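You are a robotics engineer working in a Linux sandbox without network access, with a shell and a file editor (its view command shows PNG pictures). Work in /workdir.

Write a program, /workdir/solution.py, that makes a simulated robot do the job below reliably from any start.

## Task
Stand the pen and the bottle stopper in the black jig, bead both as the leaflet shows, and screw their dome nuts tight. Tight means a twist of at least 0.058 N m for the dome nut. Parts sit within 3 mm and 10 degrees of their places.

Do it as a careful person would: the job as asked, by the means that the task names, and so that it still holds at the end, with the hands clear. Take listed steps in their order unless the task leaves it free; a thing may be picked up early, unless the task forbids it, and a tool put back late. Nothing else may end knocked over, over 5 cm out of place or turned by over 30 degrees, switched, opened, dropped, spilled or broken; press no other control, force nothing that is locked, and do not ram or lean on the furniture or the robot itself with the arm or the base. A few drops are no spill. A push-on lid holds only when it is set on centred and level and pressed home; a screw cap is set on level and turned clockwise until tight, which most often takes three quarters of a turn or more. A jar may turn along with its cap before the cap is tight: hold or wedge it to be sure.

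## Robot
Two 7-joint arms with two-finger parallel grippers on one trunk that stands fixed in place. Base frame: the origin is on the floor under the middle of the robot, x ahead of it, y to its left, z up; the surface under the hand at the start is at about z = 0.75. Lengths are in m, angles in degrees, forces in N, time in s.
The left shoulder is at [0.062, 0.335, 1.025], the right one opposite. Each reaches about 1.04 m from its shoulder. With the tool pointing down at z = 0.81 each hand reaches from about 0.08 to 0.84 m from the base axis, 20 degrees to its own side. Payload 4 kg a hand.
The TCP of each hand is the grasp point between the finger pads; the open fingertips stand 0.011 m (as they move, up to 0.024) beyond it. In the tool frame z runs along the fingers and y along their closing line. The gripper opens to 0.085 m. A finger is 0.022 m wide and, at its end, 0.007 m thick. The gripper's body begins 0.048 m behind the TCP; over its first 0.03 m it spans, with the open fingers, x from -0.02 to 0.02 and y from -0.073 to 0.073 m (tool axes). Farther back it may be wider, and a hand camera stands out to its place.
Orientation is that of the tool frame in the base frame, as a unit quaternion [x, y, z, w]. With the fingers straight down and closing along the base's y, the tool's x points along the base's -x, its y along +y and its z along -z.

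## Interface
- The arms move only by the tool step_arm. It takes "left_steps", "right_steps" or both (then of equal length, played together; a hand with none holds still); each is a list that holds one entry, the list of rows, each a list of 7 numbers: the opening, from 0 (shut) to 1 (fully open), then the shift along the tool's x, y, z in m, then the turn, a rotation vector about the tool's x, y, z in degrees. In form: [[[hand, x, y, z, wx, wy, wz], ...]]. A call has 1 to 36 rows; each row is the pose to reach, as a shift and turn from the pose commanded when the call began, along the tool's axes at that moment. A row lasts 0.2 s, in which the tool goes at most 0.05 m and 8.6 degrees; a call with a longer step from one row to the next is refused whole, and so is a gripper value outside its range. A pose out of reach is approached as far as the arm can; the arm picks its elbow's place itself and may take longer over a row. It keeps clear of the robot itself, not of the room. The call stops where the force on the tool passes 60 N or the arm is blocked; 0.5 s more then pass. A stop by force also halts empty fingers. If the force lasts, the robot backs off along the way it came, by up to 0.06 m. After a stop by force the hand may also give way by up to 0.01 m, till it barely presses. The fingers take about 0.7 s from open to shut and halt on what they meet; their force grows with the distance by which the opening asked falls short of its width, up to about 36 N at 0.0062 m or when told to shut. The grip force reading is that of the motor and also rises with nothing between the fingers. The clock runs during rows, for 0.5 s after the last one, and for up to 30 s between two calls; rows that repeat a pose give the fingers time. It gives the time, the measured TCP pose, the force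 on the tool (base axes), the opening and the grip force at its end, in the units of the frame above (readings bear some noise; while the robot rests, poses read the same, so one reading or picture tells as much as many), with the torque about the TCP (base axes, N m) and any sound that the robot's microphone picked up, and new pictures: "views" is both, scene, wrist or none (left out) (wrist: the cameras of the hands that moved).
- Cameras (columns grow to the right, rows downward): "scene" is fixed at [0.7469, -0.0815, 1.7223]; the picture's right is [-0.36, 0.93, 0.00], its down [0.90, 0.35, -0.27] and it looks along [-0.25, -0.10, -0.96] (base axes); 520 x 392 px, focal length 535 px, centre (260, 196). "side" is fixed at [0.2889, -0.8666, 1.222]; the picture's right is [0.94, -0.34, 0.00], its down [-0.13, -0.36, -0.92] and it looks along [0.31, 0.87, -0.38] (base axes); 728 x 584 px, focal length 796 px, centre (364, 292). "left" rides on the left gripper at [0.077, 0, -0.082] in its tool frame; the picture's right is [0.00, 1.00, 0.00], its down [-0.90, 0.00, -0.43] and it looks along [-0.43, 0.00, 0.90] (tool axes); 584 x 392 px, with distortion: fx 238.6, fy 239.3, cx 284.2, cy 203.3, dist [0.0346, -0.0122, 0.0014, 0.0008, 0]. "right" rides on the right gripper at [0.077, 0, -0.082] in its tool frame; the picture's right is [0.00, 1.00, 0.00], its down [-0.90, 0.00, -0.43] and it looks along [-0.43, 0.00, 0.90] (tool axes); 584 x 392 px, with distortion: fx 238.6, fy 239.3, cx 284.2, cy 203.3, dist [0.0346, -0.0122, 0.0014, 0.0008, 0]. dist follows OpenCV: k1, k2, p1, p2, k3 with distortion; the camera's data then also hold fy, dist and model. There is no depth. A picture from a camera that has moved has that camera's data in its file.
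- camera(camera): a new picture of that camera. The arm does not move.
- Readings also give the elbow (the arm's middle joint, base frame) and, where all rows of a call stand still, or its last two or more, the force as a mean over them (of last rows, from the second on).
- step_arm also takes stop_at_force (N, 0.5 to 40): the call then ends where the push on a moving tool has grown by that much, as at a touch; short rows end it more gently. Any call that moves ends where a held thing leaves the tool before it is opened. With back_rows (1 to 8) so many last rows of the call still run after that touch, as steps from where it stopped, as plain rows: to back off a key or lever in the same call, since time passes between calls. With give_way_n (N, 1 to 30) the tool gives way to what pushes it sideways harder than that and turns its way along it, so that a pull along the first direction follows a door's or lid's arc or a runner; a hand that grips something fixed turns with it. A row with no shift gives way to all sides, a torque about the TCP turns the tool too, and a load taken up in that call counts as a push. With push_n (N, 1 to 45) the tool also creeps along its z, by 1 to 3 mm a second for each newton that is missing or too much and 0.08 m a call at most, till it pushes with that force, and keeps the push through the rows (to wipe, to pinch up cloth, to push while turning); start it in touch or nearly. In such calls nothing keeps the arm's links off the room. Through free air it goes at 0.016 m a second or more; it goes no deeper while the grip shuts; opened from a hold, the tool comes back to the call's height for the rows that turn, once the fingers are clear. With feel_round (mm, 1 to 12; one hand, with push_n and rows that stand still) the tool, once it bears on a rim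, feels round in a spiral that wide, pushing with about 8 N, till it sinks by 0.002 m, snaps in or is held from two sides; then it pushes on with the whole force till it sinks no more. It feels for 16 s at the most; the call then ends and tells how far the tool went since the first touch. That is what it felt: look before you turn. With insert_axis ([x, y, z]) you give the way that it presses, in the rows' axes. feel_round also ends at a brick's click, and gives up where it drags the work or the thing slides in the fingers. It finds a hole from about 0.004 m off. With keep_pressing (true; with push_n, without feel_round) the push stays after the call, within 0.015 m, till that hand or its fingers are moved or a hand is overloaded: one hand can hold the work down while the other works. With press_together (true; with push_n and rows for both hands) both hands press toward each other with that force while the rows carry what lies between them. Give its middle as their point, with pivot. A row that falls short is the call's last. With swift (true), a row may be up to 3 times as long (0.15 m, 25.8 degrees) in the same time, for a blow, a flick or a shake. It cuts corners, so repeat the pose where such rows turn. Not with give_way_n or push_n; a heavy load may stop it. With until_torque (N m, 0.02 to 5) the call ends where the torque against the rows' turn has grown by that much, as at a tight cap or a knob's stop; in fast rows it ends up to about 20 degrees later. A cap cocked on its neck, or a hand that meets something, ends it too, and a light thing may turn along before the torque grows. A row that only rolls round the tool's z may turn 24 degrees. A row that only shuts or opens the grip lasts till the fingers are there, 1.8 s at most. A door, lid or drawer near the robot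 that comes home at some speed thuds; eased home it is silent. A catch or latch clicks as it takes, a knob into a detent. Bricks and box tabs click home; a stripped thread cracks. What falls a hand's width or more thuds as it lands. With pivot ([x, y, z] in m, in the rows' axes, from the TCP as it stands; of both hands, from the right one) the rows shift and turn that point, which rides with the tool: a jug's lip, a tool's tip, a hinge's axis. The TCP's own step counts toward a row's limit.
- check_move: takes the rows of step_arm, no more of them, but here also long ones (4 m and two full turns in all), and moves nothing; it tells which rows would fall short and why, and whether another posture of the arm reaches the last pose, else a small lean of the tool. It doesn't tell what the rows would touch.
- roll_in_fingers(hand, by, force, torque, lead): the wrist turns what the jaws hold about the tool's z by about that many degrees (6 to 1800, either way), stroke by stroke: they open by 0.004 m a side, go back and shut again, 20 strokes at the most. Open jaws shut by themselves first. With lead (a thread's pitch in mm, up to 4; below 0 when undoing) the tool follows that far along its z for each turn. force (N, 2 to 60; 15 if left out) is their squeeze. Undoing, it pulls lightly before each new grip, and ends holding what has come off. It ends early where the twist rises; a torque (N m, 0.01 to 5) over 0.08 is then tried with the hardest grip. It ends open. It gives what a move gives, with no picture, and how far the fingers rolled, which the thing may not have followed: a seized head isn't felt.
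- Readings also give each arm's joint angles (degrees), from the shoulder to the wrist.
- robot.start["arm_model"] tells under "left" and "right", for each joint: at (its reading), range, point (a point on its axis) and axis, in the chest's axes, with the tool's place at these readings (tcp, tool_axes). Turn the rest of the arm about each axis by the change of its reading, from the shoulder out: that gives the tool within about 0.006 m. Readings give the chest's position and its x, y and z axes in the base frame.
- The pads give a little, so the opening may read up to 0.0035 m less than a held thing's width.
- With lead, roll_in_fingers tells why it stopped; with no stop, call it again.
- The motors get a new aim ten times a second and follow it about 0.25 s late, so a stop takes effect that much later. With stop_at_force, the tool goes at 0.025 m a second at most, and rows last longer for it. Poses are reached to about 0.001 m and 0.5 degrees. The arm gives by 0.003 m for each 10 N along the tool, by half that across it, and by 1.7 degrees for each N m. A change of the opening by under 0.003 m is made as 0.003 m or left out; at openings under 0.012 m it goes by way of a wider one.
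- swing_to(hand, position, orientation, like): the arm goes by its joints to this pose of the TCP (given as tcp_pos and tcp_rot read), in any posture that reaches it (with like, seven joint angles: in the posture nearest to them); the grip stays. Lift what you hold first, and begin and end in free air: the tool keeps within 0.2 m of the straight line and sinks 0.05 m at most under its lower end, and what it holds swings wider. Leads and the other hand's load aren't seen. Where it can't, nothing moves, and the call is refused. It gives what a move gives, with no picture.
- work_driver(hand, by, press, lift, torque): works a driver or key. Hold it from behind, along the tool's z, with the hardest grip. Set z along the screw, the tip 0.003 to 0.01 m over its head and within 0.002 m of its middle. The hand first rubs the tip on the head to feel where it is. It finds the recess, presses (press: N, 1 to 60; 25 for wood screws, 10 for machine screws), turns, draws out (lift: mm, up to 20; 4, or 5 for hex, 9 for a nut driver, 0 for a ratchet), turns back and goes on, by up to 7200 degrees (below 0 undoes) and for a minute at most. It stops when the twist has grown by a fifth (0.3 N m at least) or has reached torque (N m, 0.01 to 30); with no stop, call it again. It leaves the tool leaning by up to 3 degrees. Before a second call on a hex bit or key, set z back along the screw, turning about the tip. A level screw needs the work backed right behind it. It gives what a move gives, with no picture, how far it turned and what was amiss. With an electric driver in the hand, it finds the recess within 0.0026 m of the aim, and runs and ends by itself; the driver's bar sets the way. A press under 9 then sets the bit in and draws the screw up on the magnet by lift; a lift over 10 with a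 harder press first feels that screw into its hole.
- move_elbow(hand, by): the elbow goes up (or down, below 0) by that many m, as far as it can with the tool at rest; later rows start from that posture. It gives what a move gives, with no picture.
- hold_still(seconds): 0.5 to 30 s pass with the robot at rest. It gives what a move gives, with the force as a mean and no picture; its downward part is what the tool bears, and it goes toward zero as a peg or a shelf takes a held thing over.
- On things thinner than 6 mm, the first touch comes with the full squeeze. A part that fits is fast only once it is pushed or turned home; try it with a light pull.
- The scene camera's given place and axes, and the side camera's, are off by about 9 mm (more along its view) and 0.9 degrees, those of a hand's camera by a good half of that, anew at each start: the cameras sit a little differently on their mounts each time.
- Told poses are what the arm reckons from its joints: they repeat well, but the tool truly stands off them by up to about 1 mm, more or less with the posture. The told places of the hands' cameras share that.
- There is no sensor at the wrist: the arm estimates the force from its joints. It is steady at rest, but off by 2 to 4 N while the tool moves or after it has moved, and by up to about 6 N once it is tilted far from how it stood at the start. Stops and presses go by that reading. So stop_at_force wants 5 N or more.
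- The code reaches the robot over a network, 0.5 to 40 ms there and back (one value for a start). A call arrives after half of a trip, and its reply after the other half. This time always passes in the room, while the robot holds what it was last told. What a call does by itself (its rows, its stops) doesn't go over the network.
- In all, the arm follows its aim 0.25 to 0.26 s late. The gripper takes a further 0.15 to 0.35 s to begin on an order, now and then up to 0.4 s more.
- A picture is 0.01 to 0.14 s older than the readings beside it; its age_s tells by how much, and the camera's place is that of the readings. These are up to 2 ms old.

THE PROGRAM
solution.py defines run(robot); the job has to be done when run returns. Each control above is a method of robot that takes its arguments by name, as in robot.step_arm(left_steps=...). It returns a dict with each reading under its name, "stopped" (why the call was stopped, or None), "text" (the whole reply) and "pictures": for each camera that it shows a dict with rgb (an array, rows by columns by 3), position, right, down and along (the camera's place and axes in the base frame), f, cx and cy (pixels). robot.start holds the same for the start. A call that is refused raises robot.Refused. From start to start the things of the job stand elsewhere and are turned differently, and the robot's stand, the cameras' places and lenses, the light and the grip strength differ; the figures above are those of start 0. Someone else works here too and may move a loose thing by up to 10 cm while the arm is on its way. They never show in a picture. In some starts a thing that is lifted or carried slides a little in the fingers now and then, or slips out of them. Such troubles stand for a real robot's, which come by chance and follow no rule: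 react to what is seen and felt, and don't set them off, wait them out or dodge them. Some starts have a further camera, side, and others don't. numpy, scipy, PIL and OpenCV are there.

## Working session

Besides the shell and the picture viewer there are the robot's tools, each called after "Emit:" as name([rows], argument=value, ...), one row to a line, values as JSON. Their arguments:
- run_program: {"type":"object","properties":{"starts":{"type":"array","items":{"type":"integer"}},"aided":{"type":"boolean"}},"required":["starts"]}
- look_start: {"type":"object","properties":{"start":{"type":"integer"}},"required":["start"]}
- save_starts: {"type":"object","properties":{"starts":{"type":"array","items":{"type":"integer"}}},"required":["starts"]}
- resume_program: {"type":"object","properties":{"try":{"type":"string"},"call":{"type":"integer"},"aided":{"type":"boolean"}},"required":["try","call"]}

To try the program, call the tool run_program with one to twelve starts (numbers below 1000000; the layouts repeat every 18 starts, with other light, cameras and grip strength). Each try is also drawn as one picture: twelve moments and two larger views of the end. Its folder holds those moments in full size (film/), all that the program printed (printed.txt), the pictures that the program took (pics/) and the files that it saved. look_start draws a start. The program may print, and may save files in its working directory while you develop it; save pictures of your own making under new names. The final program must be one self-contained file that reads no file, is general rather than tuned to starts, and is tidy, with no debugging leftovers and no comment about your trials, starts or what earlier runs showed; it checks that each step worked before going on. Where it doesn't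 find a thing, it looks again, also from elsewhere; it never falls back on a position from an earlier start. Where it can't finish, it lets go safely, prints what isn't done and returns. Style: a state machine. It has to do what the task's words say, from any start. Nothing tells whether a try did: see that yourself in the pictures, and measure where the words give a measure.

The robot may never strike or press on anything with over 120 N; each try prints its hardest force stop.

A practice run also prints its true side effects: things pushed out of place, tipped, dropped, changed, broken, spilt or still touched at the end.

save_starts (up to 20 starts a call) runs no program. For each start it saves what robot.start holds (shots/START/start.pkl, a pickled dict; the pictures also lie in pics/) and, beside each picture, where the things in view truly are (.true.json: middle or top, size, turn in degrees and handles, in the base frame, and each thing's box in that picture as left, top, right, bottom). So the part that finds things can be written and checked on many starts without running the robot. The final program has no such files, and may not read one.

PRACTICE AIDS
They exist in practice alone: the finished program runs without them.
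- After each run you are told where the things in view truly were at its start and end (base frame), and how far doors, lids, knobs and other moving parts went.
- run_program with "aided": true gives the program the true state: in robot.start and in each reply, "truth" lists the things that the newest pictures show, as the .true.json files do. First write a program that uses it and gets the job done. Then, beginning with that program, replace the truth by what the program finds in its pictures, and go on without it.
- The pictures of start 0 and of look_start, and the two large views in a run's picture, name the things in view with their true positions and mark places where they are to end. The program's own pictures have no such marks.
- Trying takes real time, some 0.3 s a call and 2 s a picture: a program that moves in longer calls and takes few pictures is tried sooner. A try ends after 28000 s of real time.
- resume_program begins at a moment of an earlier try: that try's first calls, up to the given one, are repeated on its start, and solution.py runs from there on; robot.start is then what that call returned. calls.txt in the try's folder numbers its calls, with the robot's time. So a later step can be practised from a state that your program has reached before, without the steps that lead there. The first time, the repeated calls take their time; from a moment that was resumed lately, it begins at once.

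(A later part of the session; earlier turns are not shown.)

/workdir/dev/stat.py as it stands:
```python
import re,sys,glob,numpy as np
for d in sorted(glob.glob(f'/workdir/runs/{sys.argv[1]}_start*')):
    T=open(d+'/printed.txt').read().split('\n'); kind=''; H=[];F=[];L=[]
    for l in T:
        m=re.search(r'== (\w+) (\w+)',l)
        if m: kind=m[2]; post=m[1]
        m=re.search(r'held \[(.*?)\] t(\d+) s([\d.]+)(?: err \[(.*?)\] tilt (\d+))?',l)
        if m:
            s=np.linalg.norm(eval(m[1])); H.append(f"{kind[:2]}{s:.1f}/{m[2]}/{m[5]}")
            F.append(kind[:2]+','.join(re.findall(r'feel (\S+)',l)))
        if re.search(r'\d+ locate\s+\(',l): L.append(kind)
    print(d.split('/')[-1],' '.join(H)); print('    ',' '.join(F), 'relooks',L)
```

Emit:
run_program(starts=[1009,2018,3028,4037,5047,6056,7066,8075,9085,10094,11104,12113])

```text
start 1009: the program ran to its end; ended at 1132 s after 424 calls; force stops 0; side effects: none; picture: runs/029_start1009/film.png
truly, at the start (base frame, m): pen blank middle [0.676, 0.035, 0.794], turned 0.0 degrees; round pink bead middle [0.57, -0.105, 0.783], turned -90.0 degrees; gold spacer middle [0.666, 0.165, 0.78], turned -90.0 degrees; faceted white bead middle [0.595, 0.22, 0.783], turned -90.0 degrees; gold spacer middle [0.547, -0.16, 0.78], turned -90.0 degrees; round purple bead middle [0.643, 0.22, 0.783], turned -90.0 degrees; silver spacer middle [0.522, -0.105, 0.78], turned -90.0 degrees; bottle stopper middle [0.512, 0.022, 0.794], turned -177.0 degrees; silver spacer middle [0.57, 0.165, 0.78], turned -90.0 degrees; round teal bead middle [0.522, 0.165, 0.783], turned -90.0 degrees; gold spacer middle [0.595, -0.16, 0.78], turned -90.0 degrees; faceted blue bead middle [0.618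, 0.165, 0.783], turned -90.0 degrees; gold spacer middle [0.643, -0.16, 0.78], turned -90.0 degrees; round yellow bead middle [0.618, -0.105, 0.783], turned -90.0 degrees; dome nut middle [0.547, 0.22, 0.784], turned -90.0 degrees; dome nut middle [0.666, -0.105, 0.784], turned -90.0 degrees
truly, at the end (base frame, m): pen blank middle [0.594, 0.072, 0.866], turned 43.0 degrees; round pink bead middle [0.595, 0.072, 0.878], turned -69.0 degrees; gold spacer middle [0.595, -0.013, 0.897], turned -113.0 degrees; faceted white bead middle [0.595, 0.072, 0.901], turned -97.0 degrees; gold spacer middle [0.594, 0.071, 0.89], turned -69.0 degrees; round purple bead middle [0.595, 0.072, 0.923], turned -98.0 degrees; silver spacer middle [0.595, -0.013, 0.852], turned -83.0 degrees; bottle stopper middle [0.595, -0.012, 0.856], turned 3.0 degrees; silver spacer middle [0.595, 0.072, 0.935], turned -87.0 degrees; round teal bead middle [0.594, -0.013, 0.863], turned -124.0 degrees; gold spacer middle [0.595, -0.013, 0.875], turned -86.0 degrees; faceted blue bead middle [0.595, -0.013, 0.886], turned -117.0 degrees; gold spacer middle [0.595, 0.072, 0.912], turned -71.0 degrees; round yellow bead middle [0.594, -0.012, 0.908], turned -85.0 degrees; dome nut middle [0.594, 0.072, 0.947], turned -117.0 degrees; dome nut middle [0.595, -0.012, 0.924], turned -97.0 degrees

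start 2018: the program ran to its end; ended at 1160 s after 432 calls; force stops 0; side effects: none; picture: runs/029_start2018/film.png
truly, at the start (base frame, m): pen blank middle [0.676, -0.065, 0.794], turned 0.0 degrees; round pink bead middle [0.57, -0.205, 0.783], turned -90.0 degrees; gold spacer middle [0.666, 0.065, 0.78], turned -90.0 degrees; faceted white bead middle [0.595, 0.12, 0.783], turned -90.0 degrees; gold spacer middle [0.547, -0.26, 0.78], turned -90.0 degrees; round purple bead middle [0.643, 0.12, 0.783], turned -90.0 degrees; silver spacer middle [0.522, -0.205, 0.78], turned -90.0 degrees; bottle stopper middle [0.512, -0.078, 0.794], turned -177.0 degrees; silver spacer middle [0.57, 0.065, 0.78], turned -90.0 degrees; round teal bead middle [0.522, 0.065, 0.783], turned -90.0 degrees; gold spacer middle [0.595, -0.26, 0.78], turned -90.0 degrees; faceted blue bead middle [0.618, 0.065, 0.783], turned -90.0 degrees; gold spacer middle [0.643, -0.26, 0.78], turned -90.0 degrees; round yellow bead middle [0.618, -0.205, 0.783], turned -90.0 degrees; dome nut middle [0.547, 0.12, 0.784], turned -90.0 degrees; dome nut middle [0.666, -0.205, 0.784], turned -90.0 degrees
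truly, at the end (base frame, m): pen blank middle [0.595, -0.03, 0.866], turned 30.0 degrees; round pink bead middle [0.595, -0.029, 0.878], turned -70.0 degrees; gold spacer middle [0.594, -0.114, 0.897], turned -108.0 degrees; faceted white bead middle [0.595, -0.03, 0.901], turned -93.0 degrees; gold spacer middle [0.595, -0.03, 0.89], turned -61.0 degrees; round purple bead middle [0.594, -0.03, 0.923], turned -92.0 degrees; silver spacer middle [0.594, -0.114, 0.852], turned -102.0 degrees; bottle stopper middle [0.594, -0.114, 0.856], turned 11.0 degrees; silver spacer middle [0.594, -0.03, 0.935], turned -97.0 degrees; round teal bead middle [0.594, -0.114, 0.863], turned -115.0 degrees; gold spacer middle [0.594, -0.113, 0.875], turned -80.0 degrees; faceted blue bead middle [0.594, -0.113, 0.886], turned -114.0 degrees; gold spacer middle [0.594, -0.03, 0.912], turned -59.0 degrees; round yellow bead middle [0.594, -0.113, 0.908], turned -76.0 degrees; dome nut middle [0.594, -0.114, 0.924], turned -149.0 degrees; dome nut middle [0.595, -0.03, 0.947], turned -92.0 degrees

start 3028: the program ran to its end; ended at 1153 s after 420 calls; force stops 0; side effects: none; picture: runs/029_start3028/film.png
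truly, at the start (base frame, m): pen blank middle [0.726, -0.115, 0.794], turned 0.0 degrees; round pink bead middle [0.62, -0.255, 0.783], turned -90.0 degrees; gold spacer middle [0.716, 0.015, 0.78], turned -90.0 degrees; faceted white bead middle [0.645, 0.07, 0.783], turned -90.0 degrees; gold spacer middle [0.597, -0.31, 0.78], turned -90.0 degrees; round purple bead middle [0.693, 0.07, 0.783], turned -90.0 degrees; silver spacer middle [0.572, -0.255, 0.78], turned -90.0 degrees; bottle stopper middle [0.562, -0.128, 0.794], turned -177.0 degrees; silver spacer middle [0.62, 0.015, 0.78], turned -90.0 degrees; round teal bead middle [0.572, 0.015, 0.783], turned -90.0 degrees; gold spacer middle [0.645, -0.31, 0.78], turned -90.0 degrees; faceted blue bead middle [0.668, 0.015, 0.783], turned -90.0 degrees; gold spacer middle [0.693, -0.31, 0.78], turned -90.0 degrees; round yellow bead middle [0.668, -0.255, 0.783], turned -90.0 degrees; dome nut middle [0.597, 0.07, 0.784], turned -90.0 degrees; dome nut middle [0.716, -0.255, 0.784], turned -90.0 degrees
truly, at the end (base frame, m): pen blank middle [0.644, -0.081, 0.866], turned 23.0 degrees; round pink bead middle [0.644, -0.08, 0.878], turned -75.0 degrees; gold spacer middle [0.645, -0.165, 0.897], turned -112.0 degrees; faceted white bead middle [0.644, -0.08, 0.901], turned -102.0 degrees; gold spacer middle [0.644, -0.08, 0.89], turned -69.0 degrees; round purple bead middle [0.644, -0.08, 0.923], turned -104.0 degrees; silver spacer middle [0.644, -0.165, 0.852], turned -85.0 degrees; bottle stopper middle [0.645, -0.165, 0.856], turned 9.0 degrees; silver spacer middle [0.644, -0.08, 0.935], turned -105.0 degrees; round teal bead middle [0.644, -0.165, 0.863], turned -109.0 degrees; gold spacer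 middle [0.645, -0.165, 0.875], turned -77.0 degrees; faceted blue bead middle [0.645, -0.165, 0.886], turned -111.0 degrees; gold spacer middle [0.644, -0.08, 0.912], turned -69.0 degrees; round yellow bead middle [0.645, -0.165, 0.908], turned -83.0 degrees; dome nut middle [0.645, -0.165, 0.924], turned -130.0 degrees; dome nut middle [0.644, -0.081, 0.947], turned -103.0 degrees

start 4037: the program ran to its end; ended at 1154 s after 421 calls; force stops 0; side effects: none; picture: runs/029_start4037/film.png
truly, at the start (base frame, m): pen blank middle [0.726, -0.065, 0.794], turned 0.0 degrees; round pink bead middle [0.62, -0.205, 0.783], turned -90.0 degrees; gold spacer middle [0.716, 0.065, 0.78], turned -90.0 degrees; faceted white bead middle [0.645, 0.12, 0.783], turned -90.0 degrees; gold spacer middle [0.597, -0.26, 0.78], turned -90.0 degrees; round purple bead middle [0.693, 0.12, 0.783], turned -90.0 degrees; silver spacer middle [0.572, -0.205, 0.78], turned -90.0 degrees; bottle stopper middle [0.562, -0.078, 0.794], turned -177.0 degrees; silver spacer middle [0.62, 0.065, 0.78], turned -90.0 degrees; round teal bead middle [0.572, 0.065, 0.783], turned -90.0 degrees; gold spacer middle [0.645, -0.26, 0.78], turned -90.0 degrees; faceted blue bead middle [0.668, 0.065, 0.783], turned -90.0 degrees; gold spacer middle [0.693, -0.26, 0.78], turned -90.0 degrees; round yellow bead middle [0.668, -0.205, 0.783], turned -90.0 degrees; dome nut middle [0.597, 0.12, 0.784], turned -90.0 degrees; dome nut middle [0.716, -0.205, 0.784], turned -90.0 degrees
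truly, at the end (base frame, m): pen blank middle [0.644, -0.03, 0.866], turned 36.0 degrees; round pink bead middle [0.644, -0.029, 0.878], turned -78.0 degrees; gold spacer middle [0.645, -0.113, 0.897], turned -107.0 degrees; faceted white bead middle [0.644, -0.029, 0.901], turned -101.0 degrees; gold spacer middle [0.645, -0.029, 0.89], turned -73.0 degrees; round purple bead middle [0.644, -0.029, 0.923], turned -36.0 degrees; silver spacer middle [0.644, -0.113, 0.852], turned -86.0 degrees; bottle stopper middle [0.645, -0.113, 0.856], turned 10.0 degrees; silver spacer middle [0.645, -0.029, 0.935], turned -105.0 degrees; round teal bead middle [0.645, -0.113, 0.863], turned -123.0 degrees; gold spacer middle [0.645, -0.113, 0.875], turned -78.0 degrees; faceted blue bead middle [0.645, -0.113, 0.886], turned -116.0 degrees; gold spacer middle [0.644, -0.029, 0.912], turned -71.0 degrees; round yellow bead middle [0.645, -0.113, 0.908], turned -84.0 degrees; dome nut middle [0.644, -0.029, 0.947], turned -117.0 degrees; dome nut middle [0.645, -0.113, 0.924], turned -109.0 degrees

start 5047: the program ran to its end; ended at 1160 s after 426 calls; force stops 0; side effects: none; picture: runs/029_start5047/film.png
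truly, at the start (base frame, m): pen blank middle [0.676, -0.065, 0.794], turned 0.0 degrees; round pink bead middle [0.57, -0.205, 0.783], turned -90.0 degrees; gold spacer middle [0.666, 0.065, 0.78], turned -90.0 degrees; faceted white bead middle [0.595, 0.12, 0.783], turned -90.0 degrees; gold spacer middle [0.547, -0.26, 0.78], turned -90.0 degrees; round purple bead middle [0.643, 0.12, 0.783], turned -90.0 degrees; silver spacer middle [0.522, -0.205, 0.78], turned -90.0 degrees; bottle stopper middle [0.512, -0.078, 0.794], turned -177.0 degrees; silver spacer middle [0.57, 0.065, 0.78], turned -90.0 degrees; round teal bead middle [0.522, 0.065, 0.783], turned -90.0 degrees; gold spacer middle [0.595, -0.26, 0.78], turned -90.0 degrees; faceted blue bead middle [0.618, 0.065, 0.783], turned -90.0 degrees; gold spacer middle [0.643, -0.26, 0.78], turned -90.0 degrees; round yellow bead middle [0.618, -0.205, 0.783], turned -90.0 degrees; dome nut middle [0.547, 0.12, 0.784], turned -90.0 degrees; dome nut middle [0.666, -0.205, 0.784], turned -90.0 degrees
truly, at the end (base frame, m): pen blank middle [0.595, -0.029, 0.866], turned 12.0 degrees; round pink bead middle [0.595, -0.03, 0.878], turned -87.0 degrees; gold spacer middle [0.595, -0.114, 0.897], turned -106.0 degrees; faceted white bead middle [0.595, -0.03, 0.901], turned -107.0 degrees; gold spacer middle [0.595, -0.029, 0.89], turned -70.0 degrees; round purple bead middle [0.595, -0.03, 0.923], turned -104.0 degrees; silver spacer middle [0.595, -0.03, 0.935], turned -6.0 degrees; bottle stopper middle [0.595, -0.113, 0.856], turned -15.0 degrees; silver spacer middle [0.595, -0.113, 0.852], turned -118.0 degrees; round teal bead middle [0.595, -0.114, 0.863], turned -113.0 degrees; gold spacer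 middle [0.595, -0.114, 0.875], turned -75.0 degrees; faceted blue bead middle [0.595, -0.114, 0.886], turned -106.0 degrees; gold spacer middle [0.595, -0.029, 0.912], turned -72.0 degrees; round yellow bead middle [0.595, -0.114, 0.908], turned -83.0 degrees; dome nut middle [0.595, -0.029, 0.947], turned -115.0 degrees; dome nut middle [0.595, -0.113, 0.924], turned -98.0 degrees

start 6056: the program ran to its end; ended at 1156 s after 431 calls; force stops 0; side effects: none; picture: runs/029_start6056/film.png
truly, at the start (base frame, m): pen blank middle [0.776, 0.035, 0.794], turned 0.0 degrees; round pink bead middle [0.67, -0.105, 0.783], turned -90.0 degrees; gold spacer middle [0.766, 0.165, 0.78], turned -90.0 degrees; faceted white bead middle [0.695, 0.22, 0.783], turned -90.0 degrees; gold spacer middle [0.647, -0.16, 0.78], turned -90.0 degrees; round purple bead middle [0.743, 0.22, 0.783], turned -90.0 degrees; silver spacer middle [0.622, -0.105, 0.78], turned -90.0 degrees; bottle stopper middle [0.612, 0.022, 0.794], turned -177.0 degrees; silver spacer middle [0.67, 0.165, 0.78], turned -90.0 degrees; round teal bead middle [0.622, 0.165, 0.783], turned -90.0 degrees; gold spacer middle [0.695, -0.16, 0.78], turned -90.0 degrees; faceted blue bead middle [0.718, 0.165, 0.783], turned -90.0 degrees; gold spacer middle [0.743, -0.16, 0.78], turned -90.0 degrees; round yellow bead middle [0.718, -0.105, 0.783], turned -90.0 degrees; dome nut middle [0.647, 0.22, 0.784], turned -90.0 degrees; dome nut middle [0.766, -0.105, 0.784], turned -90.0 degrees
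truly, at the end (base frame, m): pen blank middle [0.696, 0.072, 0.866], turned 44.0 degrees; round pink bead middle [0.696, 0.071, 0.878], turned -80.0 degrees; gold spacer middle [0.694, -0.012, 0.897], turned -106.0 degrees; faceted white bead middle [0.697, 0.072, 0.901], turned -101.0 degrees; gold spacer middle [0.696, 0.071, 0.89], turned -81.0 degrees; round purple bead middle [0.697, 0.072, 0.923], turned -104.0 degrees; silver spacer middle [0.695, -0.012, 0.852], turned -68.0 degrees; bottle stopper middle [0.695, -0.012, 0.856], turned 23.0 degrees; silver spacer middle [0.696, 0.072, 0.935], turned -89.0 degrees; round teal bead middle [0.695, -0.012, 0.863], turned -67.0 degrees; gold spacer middle [0.697, 0.072, 0.912], turned -84.0 degrees; faceted blue bead middle [0.694, -0.012, 0.886], turned -83.0 degrees; gold spacer middle [0.695, -0.012, 0.875], turned -85.0 degrees; round yellow bead middle [0.694, -0.012, 0.908], turned -67.0 degrees; dome nut middle [0.697, 0.072, 0.947], turned -115.0 degrees; dome nut middle [0.695, -0.012, 0.924], turned -97.0 degrees

start 7066: the program ran to its end; ended at 1126 s after 415 calls; force stops 0; side effects: none; picture: runs/029_start7066/film.png
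truly, at the start (base frame, m): pen blank middle [0.676, 0.035, 0.794], turned 0.0 degrees; round pink bead middle [0.57, -0.105, 0.783], turned -90.0 degrees; gold spacer middle [0.666, 0.165, 0.78], turned -90.0 degrees; faceted white bead middle [0.595, 0.22, 0.783], turned -90.0 degrees; gold spacer middle [0.547, -0.16, 0.78], turned -90.0 degrees; round purple bead middle [0.643, 0.22, 0.783], turned -90.0 degrees; silver spacer middle [0.522, -0.105, 0.78], turned -90.0 degrees; bottle stopper middle [0.512, 0.022, 0.794], turned -177.0 degrees; silver spacer middle [0.57, 0.165, 0.78], turned -90.0 degrees; round teal bead middle [0.522, 0.165, 0.783], turned -90.0 degrees; gold spacer middle [0.595, -0.16, 0.78], turned -90.0 degrees; faceted blue bead middle [0.618, 0.165, 0.783], turned -90.0 degrees; gold spacer middle [0.643, -0.16, 0.78], turned -90.0 degrees; round yellow bead middle [0.618, -0.105, 0.783], turned -90.0 degrees; dome nut middle [0.547, 0.22, 0.784], turned -90.0 degrees; dome nut middle [0.666, -0.105, 0.784], turned -90.0 degrees
truly, at the end (base frame, m): pen blank middle [0.595, 0.072, 0.866], turned 31.0 degrees; round pink bead middle [0.595, 0.073, 0.878], turned -79.0 degrees; gold spacer middle [0.595, -0.013, 0.897], turned -106.0 degrees; faceted white bead middle [0.595, 0.073, 0.901], turned -6.0 degrees; gold spacer middle [0.595, 0.073, 0.89], turned -77.0 degrees; round purple bead middle [0.595, 0.073, 0.923], turned -100.0 degrees; silver spacer middle [0.595, -0.013, 0.852], turned -80.0 degrees; bottle stopper middle [0.595, -0.013, 0.856], turned 11.0 degrees; silver spacer middle [0.595, 0.073, 0.935], turned 171.0 degrees; round teal bead middle [0.595, -0.013, 0.863], turned -119.0 degrees; gold spacer middle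 [0.595, -0.013, 0.875], turned -76.0 degrees; faceted blue bead middle [0.595, -0.013, 0.886], turned -82.0 degrees; gold spacer middle [0.595, 0.074, 0.912], turned -27.0 degrees; round yellow bead middle [0.595, -0.013, 0.908], turned -77.0 degrees; dome nut middle [0.595, 0.074, 0.947], turned -121.0 degrees; dome nut middle [0.595, -0.013, 0.924], turned -95.0 degrees

start 8075: the program ran to its end; ended at 1140 s after 420 calls; force stops 0; side effects: none; picture: runs/029_start8075/film.png
truly, at the start (base frame, m): pen blank middle [0.776, -0.065, 0.794], turned 0.0 degrees; round pink bead middle [0.67, -0.205, 0.783], turned -90.0 degrees; gold spacer middle [0.766, 0.065, 0.78], turned -90.0 degrees; faceted white bead middle [0.695, 0.12, 0.783], turned -90.0 degrees; gold spacer middle [0.647, -0.26, 0.78], turned -90.0 degrees; round purple bead middle [0.743, 0.12, 0.783], turned -90.0 degrees; silver spacer middle [0.622, -0.205, 0.78], turned -90.0 degrees; bottle stopper middle [0.612, -0.078, 0.794], turned -177.0 degrees; silver spacer middle [0.67, 0.065, 0.78], turned -90.0 degrees; round teal bead middle [0.622, 0.065, 0.783], turned -90.0 degrees; gold spacer middle [0.695, -0.26, 0.78], turned -90.0 degrees; faceted blue bead middle [0.718, 0.065, 0.783], turned -90.0 degrees; gold spacer middle [0.743, -0.26, 0.78], turned -90.0 degrees; round yellow bead middle [0.718, -0.205, 0.783], turned -90.0 degrees; dome nut middle [0.647, 0.12, 0.784], turned -90.0 degrees; dome nut middle [0.766, -0.205, 0.784], turned -90.0 degrees
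truly, at the end (base frame, m): pen blank middle [0.695, -0.027, 0.866], turned 21.0 degrees; round pink bead middle [0.695, -0.026, 0.878], turned -80.0 degrees; gold spacer middle [0.695, -0.111, 0.897], turned -115.0 degrees; faceted white bead middle [0.694, -0.027, 0.901], turned -99.0 degrees; gold spacer middle [0.694, -0.026, 0.89], turned -74.0 degrees; round purple bead middle [0.693, -0.027, 0.923], turned -102.0 degrees; silver spacer middle [0.693, -0.026, 0.935], turned -89.0 degrees; bottle stopper middle [0.695, -0.111, 0.856], turned 13.0 degrees; silver spacer middle [0.695, -0.111, 0.852], turned -125.0 degrees; round teal bead middle [0.695, -0.111, 0.863], turned -125.0 degrees; gold spacer middle [0.695, -0.111, 0.875], turned -83.0 degrees; faceted blue bead middle [0.695, -0.111, 0.886], turned -118.0 degrees; gold spacer middle [0.693, -0.027, 0.912], turned -71.0 degrees; round yellow bead middle [0.695, -0.111, 0.908], turned -87.0 degrees; dome nut middle [0.693, -0.026, 0.947], turned -116.0 degrees; dome nut middle [0.695, -0.111, 0.924], turned -102.0 degrees

start 9085: the program ran to its end; ended at 1158 s after 425 calls; force stops 0; side effects: none; picture: runs/029_start9085/film.png
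truly, at the start (base frame, m): pen blank middle [0.726, -0.015, 0.794], turned 0.0 degrees; round pink bead middle [0.62, -0.155, 0.783], turned -90.0 degrees; gold spacer middle [0.716, 0.115, 0.78], turned -90.0 degrees; faceted white bead middle [0.645, 0.17, 0.783], turned -90.0 degrees; gold spacer middle [0.597, -0.21, 0.78], turned -90.0 degrees; round purple bead middle [0.693, 0.17, 0.783], turned -90.0 degrees; silver spacer middle [0.572, -0.155, 0.78], turned -90.0 degrees; bottle stopper middle [0.562, -0.028, 0.794], turned -177.0 degrees; silver spacer middle [0.62, 0.115, 0.78], turned -90.0 degrees; round teal bead middle [0.572, 0.115, 0.783], turned -90.0 degrees; gold spacer middle [0.645, -0.21, 0.78], turned -90.0 degrees; faceted blue bead middle [0.668, 0.115, 0.783], turned -90.0 degrees; gold spacer middle [0.693, -0.21, 0.78], turned -90.0 degrees; round yellow bead middle [0.668, -0.155, 0.783], turned -90.0 degrees; dome nut middle [0.597, 0.17, 0.784], turned -90.0 degrees; dome nut middle [0.716, -0.155, 0.784], turned -90.0 degrees
truly, at the end (base frame, m): pen blank middle [0.645, 0.021, 0.866], turned 50.0 degrees; round pink bead middle [0.646, 0.02, 0.878], turned -78.0 degrees; gold spacer middle [0.645, -0.064, 0.897], turned -110.0 degrees; faceted white bead middle [0.646, 0.02, 0.901], turned -101.0 degrees; gold spacer middle [0.645, 0.02, 0.89], turned -81.0 degrees; round purple bead middle [0.646, 0.02, 0.923], turned -98.0 degrees; silver spacer middle [0.645, -0.064, 0.852], turned -85.0 degrees; bottle stopper middle [0.644, -0.064, 0.856], turned 18.0 degrees; silver spacer middle [0.646, 0.02, 0.935], turned -92.0 degrees; round teal bead middle [0.645, -0.064, 0.863], turned -122.0 degrees; gold spacer middle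 [0.645, -0.064, 0.875], turned -89.0 degrees; faceted blue bead middle [0.645, -0.065, 0.886], turned -113.0 degrees; gold spacer middle [0.646, 0.02, 0.912], turned -80.0 degrees; round yellow bead middle [0.644, -0.064, 0.908], turned -93.0 degrees; dome nut middle [0.646, 0.021, 0.947], turned -117.0 degrees; dome nut middle [0.644, -0.064, 0.924], turned -99.0 degrees

start 10094: the program ran to its end; ended at 1154 s after 423 calls; force stops 0; side effects: none; picture: runs/029_start10094/film.png
truly, at the start (base frame, m): pen blank middle [0.676, -0.115, 0.794], turned 0.0 degrees; round pink bead middle [0.57, -0.255, 0.783], turned -90.0 degrees; gold spacer middle [0.666, 0.015, 0.78], turned -90.0 degrees; faceted white bead middle [0.595, 0.07, 0.783], turned -90.0 degrees; gold spacer middle [0.547, -0.31, 0.78], turned -90.0 degrees; round purple bead middle [0.643, 0.07, 0.783], turned -90.0 degrees; silver spacer middle [0.522, -0.255, 0.78], turned -90.0 degrees; bottle stopper middle [0.512, -0.128, 0.794], turned -177.0 degrees; silver spacer middle [0.57, 0.015, 0.78], turned -90.0 degrees; round teal bead middle [0.522, 0.015, 0.783], turned -90.0 degrees; gold spacer middle [0.595, -0.31, 0.78], turned -90.0 degrees; faceted blue bead middle [0.618, 0.015, 0.783], turned -90.0 degrees; gold spacer middle [0.643, -0.31, 0.78], turned -90.0 degrees; round yellow bead middle [0.618, -0.255, 0.783], turned -90.0 degrees; dome nut middle [0.547, 0.07, 0.784], turned -90.0 degrees; dome nut middle [0.666, -0.255, 0.784], turned -90.0 degrees
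truly, at the end (base frame, m): pen blank middle [0.595, -0.079, 0.866], turned 39.0 degrees; round pink bead middle [0.595, -0.078, 0.878], turned -74.0 degrees; gold spacer middle [0.595, -0.163, 0.897], turned -115.0 degrees; faceted white bead middle [0.595, -0.079, 0.901], turned -103.0 degrees; gold spacer middle [0.595, -0.079, 0.89], turned -68.0 degrees; round purple bead middle [0.595, -0.079, 0.923], turned -105.0 degrees; silver spacer middle [0.596, -0.163, 0.852], turned -86.0 degrees; bottle stopper middle [0.595, -0.163, 0.856], turned 9.0 degrees; silver spacer middle [0.595, -0.079, 0.935], turned -88.0 degrees; round teal bead middle [0.596, -0.163, 0.863], turned -112.0 degrees; gold spacer middle [0.595, -0.163, 0.875], turned -78.0 degrees; faceted blue bead middle [0.595, -0.163, 0.886], turned -107.0 degrees; gold spacer middle [0.595, -0.079, 0.912], turned -68.0 degrees; round yellow bead middle [0.595, -0.163, 0.908], turned -85.0 degrees; dome nut middle [0.595, -0.079, 0.947], turned -115.0 degrees; dome nut middle [0.595, -0.163, 0.924], turned -102.0 degrees

start 11104: the program ran to its end; ended at 1230 s after 441 calls; force stops 0; side effects: none; picture: runs/029_start11104/film.png
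truly, at the start (base frame, m): pen blank middle [0.676, -0.065, 0.794], turned 0.0 degrees; round pink bead middle [0.57, -0.205, 0.783], turned -90.0 degrees; gold spacer middle [0.666, 0.065, 0.78], turned -90.0 degrees; faceted white bead middle [0.595, 0.12, 0.783], turned -90.0 degrees; gold spacer middle [0.547, -0.26, 0.78], turned -90.0 degrees; round purple bead middle [0.643, 0.12, 0.783], turned -90.0 degrees; silver spacer middle [0.522, -0.205, 0.78], turned -90.0 degrees; bottle stopper middle [0.512, -0.078, 0.794], turned -177.0 degrees; silver spacer middle [0.57, 0.065, 0.78], turned -90.0 degrees; round teal bead middle [0.522, 0.065, 0.783], turned -90.0 degrees; gold spacer middle [0.595, -0.26, 0.78], turned -90.0 degrees; faceted blue bead middle [0.618, 0.065, 0.783], turned -90.0 degrees; gold spacer middle [0.643, -0.26, 0.78], turned -90.0 degrees; round yellow bead middle [0.618, -0.205, 0.783], turned -90.0 degrees; dome nut middle [0.547, 0.12, 0.784], turned -90.0 degrees; dome nut middle [0.666, -0.205, 0.784], turned -90.0 degrees
truly, at the end (base frame, m): pen blank middle [0.596, -0.03, 0.866], turned 14.0 degrees; round pink bead middle [0.596, -0.03, 0.878], turned -72.0 degrees; gold spacer middle [0.596, -0.114, 0.897], turned -108.0 degrees; faceted white bead middle [0.597, -0.031, 0.901], turned -99.0 degrees; gold spacer middle [0.597, -0.03, 0.89], turned -67.0 degrees; round purple bead middle [0.597, -0.031, 0.923], turned -101.0 degrees; silver spacer middle [0.596, -0.113, 0.852], turned -93.0 degrees; bottle stopper middle [0.596, -0.113, 0.856], turned -26.0 degrees; silver spacer middle [0.597, -0.031, 0.935], turned -103.0 degrees; round teal bead middle [0.596, -0.114, 0.863], turned -113.0 degrees; gold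 spacer middle [0.596, -0.114, 0.875], turned -78.0 degrees; faceted blue bead middle [0.596, -0.114, 0.886], turned -107.0 degrees; gold spacer middle [0.597, -0.031, 0.912], turned -64.0 degrees; round yellow bead middle [0.595, -0.114, 0.908], turned -83.0 degrees; dome nut middle [0.598, -0.03, 0.947], turned -116.0 degrees; dome nut middle [0.596, -0.113, 0.924], turned -103.0 degrees

start 12113: the program ran to its end; ended at 1136 s after 414 calls; force stops 0; side effects: none; picture: runs/029_start12113/film.png
truly, at the start (base frame, m): pen blank middle [0.776, 0.085, 0.794], turned 0.0 degrees; round pink bead middle [0.67, -0.055, 0.783], turned -90.0 degrees; gold spacer middle [0.766, 0.215, 0.78], turned -90.0 degrees; faceted white bead middle [0.695, 0.27, 0.783], turned -90.0 degrees; gold spacer middle [0.647, -0.11, 0.78], turned -90.0 degrees; round purple bead middle [0.743, 0.27, 0.783], turned -90.0 degrees; silver spacer middle [0.622, -0.055, 0.78], turned -90.0 degrees; bottle stopper middle [0.612, 0.072, 0.794], turned -177.0 degrees; silver spacer middle [0.67, 0.215, 0.78], turned -90.0 degrees; round teal bead middle [0.622, 0.215, 0.783], turned -90.0 degrees; gold spacer middle [0.695, -0.11, 0.78], turned -90.0 degrees; faceted blue bead middle [0.718, 0.215, 0.783], turned -90.0 degrees; gold spacer middle [0.743, -0.11, 0.78], turned -90.0 degrees; round yellow bead middle [0.718, -0.055, 0.783], turned -90.0 degrees; dome nut middle [0.647, 0.27, 0.784], turned -90.0 degrees; dome nut middle [0.766, -0.055, 0.784], turned -90.0 degrees
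truly, at the end (base frame, m): pen blank middle [0.695, 0.122, 0.866], turned 41.0 degrees; round pink bead middle [0.695, 0.122, 0.878], turned -72.0 degrees; gold spacer middle [0.695, 0.038, 0.897], turned -91.0 degrees; faceted white bead middle [0.695, 0.121, 0.901], turned -102.0 degrees; gold spacer middle [0.695, 0.122, 0.89], turned -77.0 degrees; round purple bead middle [0.695, 0.121, 0.923], turned -105.0 degrees; silver spacer middle [0.695, 0.038, 0.852], turned -75.0 degrees; bottle stopper middle [0.695, 0.038, 0.856], turned 25.0 degrees; silver spacer middle [0.695, 0.121, 0.935], turned -102.0 degrees; round teal bead middle [0.695, 0.038, 0.863], turned -58.0 degrees; gold spacer middle [0.695, 0.038, 0.875], turned -79.0 degrees; faceted blue bead middle [0.695, 0.038, 0.886], turned -87.0 degrees; gold spacer middle [0.695, 0.121, 0.912], turned -84.0 degrees; round yellow bead middle [0.695, 0.038, 0.908], turned -89.0 degrees; dome nut middle [0.695, 0.122, 0.947], turned -117.0 degrees; dome nut middle [0.695, 0.038, 0.924], turned -102.0 degrees
```

```bash
cd /workdir && for d in runs/029_start*; do echo "== $d"; grep -v '^$' $d/printed.txt | grep -v -E '^[0-9]+ [0-9]+ ' | cut -c1-160 | sort | uniq -c | sort -rn | head -8; done
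```

```text
== runs/029_start1009
      1 The stopper is beaded and its nut is tight.
      1 The pen is beaded and its nut is tight.
      1    ! 78 177.2 the right tool went since the first touch: [0.0004, 0.0001, 0.0]
== runs/029_start10094
      1 The stopper is beaded and its nut is tight.
      1 The pen is beaded and its nut is tight.
      1    ! 85 202.9 the right tool went since the first touch: [0.0001, 0.0003, 0.0]
      1    ! 84 186.2 the right tool went since the first touch: [0.0001, -0.0002, -0.0021]
== runs/029_start11104
      1 The stopper is beaded and its nut is tight.
      1 The pen is beaded and its nut is tight.
      1    ! 75 189.6 the right tool went since the first touch: [-0.0006, -0.0002, -0.0005]
      1    ! 68 165.1 the right tool went since the first touch: [0.0002, -0.0001, -0.0002]
      1    ! 60 139.9 the right tool went since the first touch: [0.0002, 0.0002, -0.0007]
      1    ! 102 279.1 the right tool went since the first touch: [0.0002, 0.0002, -0.0001]
      1    ! 101 262.4 the right tool went since the first touch: [0.0001, -0.001, -0.0033]
== runs/029_start12113
      1 The stopper is beaded and its nut is tight.
      1 The pen is beaded and its nut is tight.
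      1    ! 91 210.5 the right tool went since the first touch: [-0.0001, 0.0006, 0.0001]
      1    ! 90 193.7 the right tool went since the first touch: [0.0002, -0.0001, -0.0024]
== runs/029_start2018
      1 choose: no nut is to be seen
      1 The stopper is beaded and its nut is tight.
      1 The pen is beaded and its nut is tight.
      1    ! 83 183.3 the right tool went since the first touch: [-0.0012, -0.0008, -0.0002] | stopped in row 3 (right hand): it sank and bears again, or is held from t
== runs/029_start3028
      1 The stopper is beaded and its nut is tight.
      1 The pen is beaded and its nut is tight.
      1    ! 81 203.3 the right tool went since the first touch: [-0.0001, 0.0004, 0.0]
      1    ! 80 186.6 the right tool went since the first touch: [0.0, 0.0007, -0.0007]
== runs/029_start4037
      1 The stopper is beaded and its nut is tight.
      1 The pen is beaded and its nut is tight.
      1    ! 86 198.6 the right tool went since the first touch: [0.0003, 0.0002, 0.0001]
      1    ! 85 181.9 the right tool went since the first touch: [-0.0003, 0.0004, -0.0011]
== runs/029_start5047
      1 The stopper is beaded and its nut is tight.
      1 The pen is beaded and its nut is tight.
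      1    ! 85 205.3 the right tool went since the first touch: [0.0002, 0.0, -0.0017]
      1    ! 84 188.2 the right tool went since the first touch: [-0.0024, -0.0007, -0.0063] | stopped in row 3 (right hand): it sank and bears again, or is held from t
      1    ! 83 178.2 the right tool went since the first touch: [0.0007, 0.0002, -0.0118] | stopped in row 3 (right hand): it sank and bears again, or is held from two
== runs/029_start6056
      1 The stopper is beaded and its nut is tight.
      1 The pen is beaded and its nut is tight.
      1    ! 83 186.1 the right tool went since the first touch: [0.0002, 0.0002, -0.0003]
== runs/029_start7066
      1 The stopper is beaded and its nut is tight.
      1 The pen is beaded and its nut is tight.
      1    ! 77 176.8 the right tool went since the first touch: [0.0, -0.0002, -0.0003]
== runs/029_start8075
      1 The stopper is beaded and its nut is tight.
      1 The pen is beaded and its nut is tight.
      1    ! 78 179.2 the right tool went since the first touch: [0.0004, 0.0002, -0.0002]
== runs/029_start9085
      1 The stopper is beaded and its nut is tight.
      1 The pen is beaded and its nut is tight.
      1    ! 83 185.5 the right tool went since the first touch: [-0.0005, 0.0006, -0.0006]
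```

```bash
cd /workdir && python dev/stat.py 029 | cut -c1-330; grep -h tighten runs/029_*/printed.txt | sed 's/post tip[^|]*|//g' | cut -c1-220
```

```text
029_start1009 pi0.8/0/None si0.3/12/None go1.4/12/None te0.0/0/None wh0.2/4/None go0.3/16/None go1.6/12/None bl0.9/4/None pu0.5/0/None go0.7/12/None si0.1/12/None ye0.4/0/None nu0.1/8/None nu0.7/8/None
     pif0.5,T4.2 sif0.2,T6.3 gof0.6,T5.2 tef-0.2,T6.1 whf-0.1,T4.2 gof-0.5,T5.9 gof-0.2,T5.0 blf0.2,T5.7 puT8.0,T7.3,f-0.0,T5.7 gof0.0,T5.3 sif0.3,T5.0 yef0.4,T5.6 nuT2.8,T2.2 nuT4.1,T2.1 relooks ['silver']
029_start10094 pi0.3/0/None si0.4/8/None go0.8/8/None te0.1/0/None wh0.4/4/None go0.8/8/None go0.4/8/None bl0.1/0/None pu0.4/0/None go0.8/0/None si0.1/12/None ye0.1/0/None nu0.9/20/None nu0.4/4/None
     pif0.2,T5.0 sif-0.2,T6.2 gof-0.1,T4.6 tef0.5,T6.0 whf0.3,T5.2 gof-0.7,T6.7 gof-0.3,T4.6 blf-0.3,T6.5 puf-0.5,T5.4 gof-0.2,T6.0 sif-0.0,T4.7 yef-0.5,T6.1 nuT2.5,T2.1 nuT3.6,T2.0 relooks ['silver']
029_start11104 pi0.4/0/None si0.7/8/None go0.2/12/None te0.1/0/None wh1.2/0/None go0.6/8/None go0.4/12/None bl0.3/0/None pu0.9/0/None go0.4/12/None si0.1/8/None ye0.4/0/None nu0.2/12/None nu0.4/4/None
     pif-0.1,T4.2 sif-0.3,T6.4 gof-0.8,T5.5 tef-0.2,T6.3 whf0.8,T4.3 gof-0.5,T5.9 gof-0.5,T4.8 blf-0.1,T6.2 puf-0.6,T5.2 gof0.1,T6.3 sif0.4,T4.4 yef0.1,T5.6 nuT2.6,T2.4 nuT4.0,T1.9 relooks []
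029_start12113 pi0.9/0/None si0.7/8/None go0.5/12/None te0.8/0/None wh0.2/4/None go0.2/12/None go0.7/12/None bl0.8/0/None pu0.6/0/None go0.8/12/None si0.5/16/None ye0.1/0/None nu0.4/16/None nu1.1/16/None
     pif-0.4,T4.8 sif-0.3,T6.2 gof-0.4,T5.3 tef-0.3,T6.2 whf-0.5,T5.2 gof0.4,T6.3 gof0.3,T5.7 blf-0.5,T6.5 puf-0.0,T6.3 gof-0.6,T6.0 sif0.0,T5.3 yef-0.1,T6.5 nuT2.5,T2.2 nuT3.1,T2.2 relooks ['silver']
029_start2018 pi0.1/0/None si1.0/8/None go0.5/12/None te0.5/0/None wh1.4/8/None go0.1/12/None go0.6/12/None bl0.4/4/None pu0.1/0/None go0.5/12/None si0.7/8/None ye0.1/0/None nu0.1/16/None nu0.2/4/None
     pif-0.2,T5.7 sif0.1,T5.1 gof0.4,T4.6 tef0.3,T5.7 whf1.0,T5.4 gof-0.2,T6.1 gof0.2,T4.0 blf0.4,T5.9 puf-0.3,T5.1 gof-0.3,T6.5 sif-1.0,T5.3 yef0.2,T5.9 nuT2.1,T2.1 nuT3.1,T1.9 relooks ['blue']
029_start3028 pi0.2/0/None si0.3/12/None go0.1/12/None te0.5/0/None wh1.1/12/None go0.4/12/None go0.6/12/None bl0.0/0/None pu0.3/0/None go0.5/12/None si0.9/8/None ye0.8/0/None nu0.5/8/None nu0.4/16/None
     pif-0.7,T4.0 sif-0.3,T5.1 gof0.5,T4.5 tef-0.8,T5.9 whf-0.3,T5.6 gof-0.2,T5.6 gof-0.0,T5.3 blf0.1,T5.7 puf-0.6,T4.8 gof-0.5,T6.0 sif-0.4,T4.8 yef0.2,T5.9 nuT2.2,T2.2 nuT3.7,T1.9 relooks ['nut']
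029_start4037 pi0.2/0/None si0.7/12/None go0.2/12/None te0.1/4/None wh0.5/0/None go0.2/12/None go0.1/12/None bl0.1/0/None pu1.0/0/None go0.9/12/None si0.3/12/None ye0.4/0/None nu0.6/16/None nu0.2/4/None
     pif0.3,T5.0 sif-0.2,T8.0 gof-0.6,T4.7 tef-0.7,T6.0 whf-0.0,T4.3 gof0.2,T6.5 gof0.4,T5.1 blf-0.3,T5.6 puf0.6,T4.9 gof-0.4,T6.6 sif0.2,T4.7 yef0.4,T5.7 nuT2.6,T2.1 nuT3.1,T1.9 relooks ['purple', 'purple']
029_start5047 pi0.6/0/None si0.5/16/None go0.4/4/None te0.9/4/None wh0.7/0/None go0.2/4/None go0.4/8/None bl0.3/0/None pu1.3/0/None go0.6/12/None si0.6/8/None ye1.3/0/None nu0.1/20/None nu1.0/4/None
     pif-0.1,T4.8 sif-0.4,T6.5 gof0.3,T4.6 tef0.3,T5.8 whf0.6,T5.0 gof0.5,T5.6 gof0.6,T5.4 blf-0.3,T5.9 puf-0.9,T4.4 gof0.0,T6.7 sif-0.0,T4.7 yef-0.4,T6.3 nuT2.5,T1.7 nuT3.6,T2.2 relooks ['silver']
029_start6056 pi0.2/0/None si1.1/12/None go1.1/12/None te0.1/4/None wh1.9/12/None go0.3/12/None go0.5/8/None bl1.0/4/None pu1.4/0/None go0.3/12/None si0.4/12/None ye0.8/0/None nu0.3/12/None nu1.2/20/None
     pif0.5,T5.6 sif-0.4,T5.8 gof-0.2,T5.1 tef-0.2,T6.3 whf0.2,T5.7 gof-0.6,T6.3 gof-0.3,T4.6 blf0.0,T5.7 puf-0.1,T5.1 gof0.3,T6.5 sif-0.7,T4.7 yef-0.5,T6.0 nuT2.4,T1.6 nuT4.2,T2.0 relooks ['gold', 'silver']
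029_start7066 pi0.2/0/None si0.3/8/None go0.2/12/None te0.5/0/None wh1.2/8/None go1.2/12/None go0.5/12/None bl0.9/0/None pu0.6/0/None go0.3/0/None si0.2/8/None ye0.2/0/None nu1.0/16/None nu0.4/8/None
     pif-0.2,T5.5 sif0.1,T5.9 gof0.2,T4.6 tef-0.2,T6.8 whf0.1,T5.9 gof-0.2,T7.3 gof0.1,T5.0 blf-1.0,T6.1 puf-0.5,T5.2 gof-0.1,T6.1 sif-0.1,T4.4 yef0.1,T5.2 nuT2.4,T2.1 nuT4.1,T2.2 relooks ['white', 'white']
029_start8075 pi0.4/0/None si0.4/8/None go0.5/12/None te0.1/0/None wh1.0/0/None go0.6/12/None go0.1/12/None bl1.0/0/None pu0.5/0/None go0.9/8/None si0.8/12/None ye0.1/0/None nu0.2/16/None nu0.2/8/None
     pif0.7,T5.5 sif-0.4,T5.4 gof0.1,T5.0 tef0.1,T6.1 whf0.1,T4.8 gof-0.8,T6.4 gof-0.3,T4.7 blf-0.0,T7.0 puf-0.2,T4.6 gof-0.6,T5.4 sif-0.8,T5.2 yef-0.6,T5.7 nuT2.0,T2.1 nuT3.9,T2.0 relooks []
029_start9085 pi0.6/0/None si0.4/12/None go0.2/12/None te0.5/4/None wh0.3/0/None go0.3/12/None go0.2/12/None bl0.2/0/None pu0.1/0/None go0.3/16/None si0.2/12/None ye1.0/0/None nu0.7/16/None nu0.1/4/None
     pif0.3,T4.3 sif0.4,T6.7 gof0.0,T4.2 tef0.1,T5.2 whf0.1,T5.7 gof-0.3,T7.8 gof0.4,T6.1 blf-0.1,T5.4 puf1.0,T5.0 gof0.6,T6.3 sif-0.3,T5.2 yef0.4,T6.6 nuT2.6,T1.9 nuT3.7,T1.7 relooks []
336 838 tighten  reg [-1.2, 0.4, -1.4] s2.1 | feel f-0.5 |   roll 910.0 | roll 890.0 | roll 373.0! | roll 0.0! | roll 1.0! | gap -1.4 (2s)
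386 1115 tighten  reg [-0.8, -1.2, -0.7] s2.0 | feel T-0.6 |   roll 1030.0 | roll 920.0 | roll 193.0! | roll 2.0! | roll 1.0! | gap 0.2 (1s)
335 856 tighten  reg [-0.3, -0.6, 0.2] s1.8 | feel f0.0 |   roll 870.0 | roll 920.0 | roll 374.0! | roll 2.0! | roll 2.0! | gap 1.0 (2s)
388 1136 tighten  reg [0.1, -1.4, 0.9] s2.1 | feel f-0.3 |   roll 910.0 | roll 900.0 | roll 333.0! | roll 1.0! | roll 2.0! | gap 0.4 (2s)
352 924 tighten  reg [-0.5, -0.8, -0.0] s2.0 | feel f-0.1 |   roll 870.0 | roll 920.0 | roll 373.0! | roll 2.0! | roll 2.0! | gap -0.7 (2s)
404 1212 tighten  reg [-0.3, -0.6, -0.1] s2.2 | feel f0.7 |   roll 900.0 | roll 900.0 | roll 361.0! | roll 0.0! | roll 0.0! | gap 0.3 (1s)
339 866 tighten  reg [-0.3, -0.1, -0.5] s1.8 | feel f-0.7 |   roll 890.0 | roll 890.0 | roll 373.0! | roll 2.0! | roll 2.0! | gap 0.4 (2s)
387 1131 tighten  reg [-0.1, 0.5, 0.2] s2.2 | feel f-0.7 |   roll 880.0 | roll 900.0 | roll 373.0! | roll 2.0! | roll 2.0! | gap -0.3 (1s)
336 843 tighten  reg [-0.1, -0.0, -0.0] s1.7 | feel f0.1 |   roll 870.0 | roll 920.0 | roll 373.0! | roll 0.0! | roll 2.0! | gap 0.8 (2s)
400 1143 tighten  reg [-1.4, -2.2, -0.9] s2.1 | feel f0.6 |   roll 900.0 | roll 900.0 | roll 361.0! | roll 1.0! | roll 1.0! | gap 0.7 (1s)
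324 834 tighten  reg [-1.8, -1.9, -0.2] s2.0 | feel f-0.2 |   roll 870.0 | roll 920.0 | roll 374.0! | roll 0.0! | roll 0.0! | gap -1.0 (1s)
387 1134 tighten  reg [-0.3, -0.6, -0.3] s2.4 | feel f-0.6 |   roll 870.0 | roll 740.0 | roll 563.0! | roll 2.0! | roll 1.0! | gap -0.3 (1s)
333 848 tighten  reg [-0.5, -1.2, 0.2] s1.3 | feel f0.5 |   roll 870.0 | roll 910.0 | roll 373.0! | roll 2.0! | roll 1.0! | gap 0.6 (2s)
385 1138 tighten  reg [0.1, -0.7, 0.5] s1.4 | feel f0.0 |   roll 870.0 | roll 920.0 | roll 373.0! | roll 0.0! | roll 0.0! | gap 0.5 (1s)
337 854 tighten  reg [-0.8, -0.7, -0.5] s2.0 | feel f-0.6 |   roll 870.0 | roll 920.0 | roll 373.0! | roll 2.0! | roll 2.0! | gap 0.7 (2s)
390 1143 tighten  reg [-0.5, -0.6, -0.3] s2.6 | feel f0.4 |   roll 900.0 | roll 900.0 | roll 361.0! | roll 0.0! | roll 0.0! | gap -0.1 (1s)
339 847 tighten  reg [-0.7, 0.6, -0.7] s2.4 | feel f-0.7 |   roll 880.0 | roll 900.0 | roll 374.0! | roll 2.0! | roll 0.0! | gap 0.3 (2s)
394 1140 tighten  reg [0.2, 0.1, 0.2] s2.0 | feel f0.4 |   roll 870.0 | roll 910.0 | roll 373.0! | roll 2.0! | roll 0.0! | gap 0.9 (2s)
326 826 tighten  reg [-0.7, -0.1, -1.0] s2.2 | feel f-0.7 |   roll 910.0 | roll 890.0 | roll 374.0! | roll 2.0! | roll 2.0! | gap -0.3 (2s)
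376 1109 tighten  reg [-0.2, -1.1, 0.0] s1.6 | feel f0.2 |   roll 1030.0 | roll 920.0 | roll 193.0! | roll 2.0! | roll 1.0! | gap -0.0 (1s)
331 839 tighten  reg [-0.3, 0.4, -0.7] s1.8 | feel f0.2 |   roll 870.0 | roll 910.0 | roll 373.0! | roll 2.0! | roll 2.0! | gap 0.9 (2s)
384 1124 tighten  reg [0.0, -0.9, 0.5] s2.0 | feel f0.0 |   roll 870.0 | roll 910.0 | roll 373.0! | roll 1.0! | roll 1.0! | gap -0.0 (2s)
329 841 tighten  reg [-1.0, 0.3, -1.1] s1.7 | feel f0.0 |   roll 890.0 | roll 890.0 | roll 374.0! | roll 2.0! | roll 1.0! | gap -0.7 (2s)
386 1140 tighten  reg [-1.1, -1.8, -1.1] s2.5 | feel f-0.6 |   roll 870.0 | roll 920.0 | roll 373.0! | roll 1.0! | roll 0.0! | gap -0.2 (2s)
```

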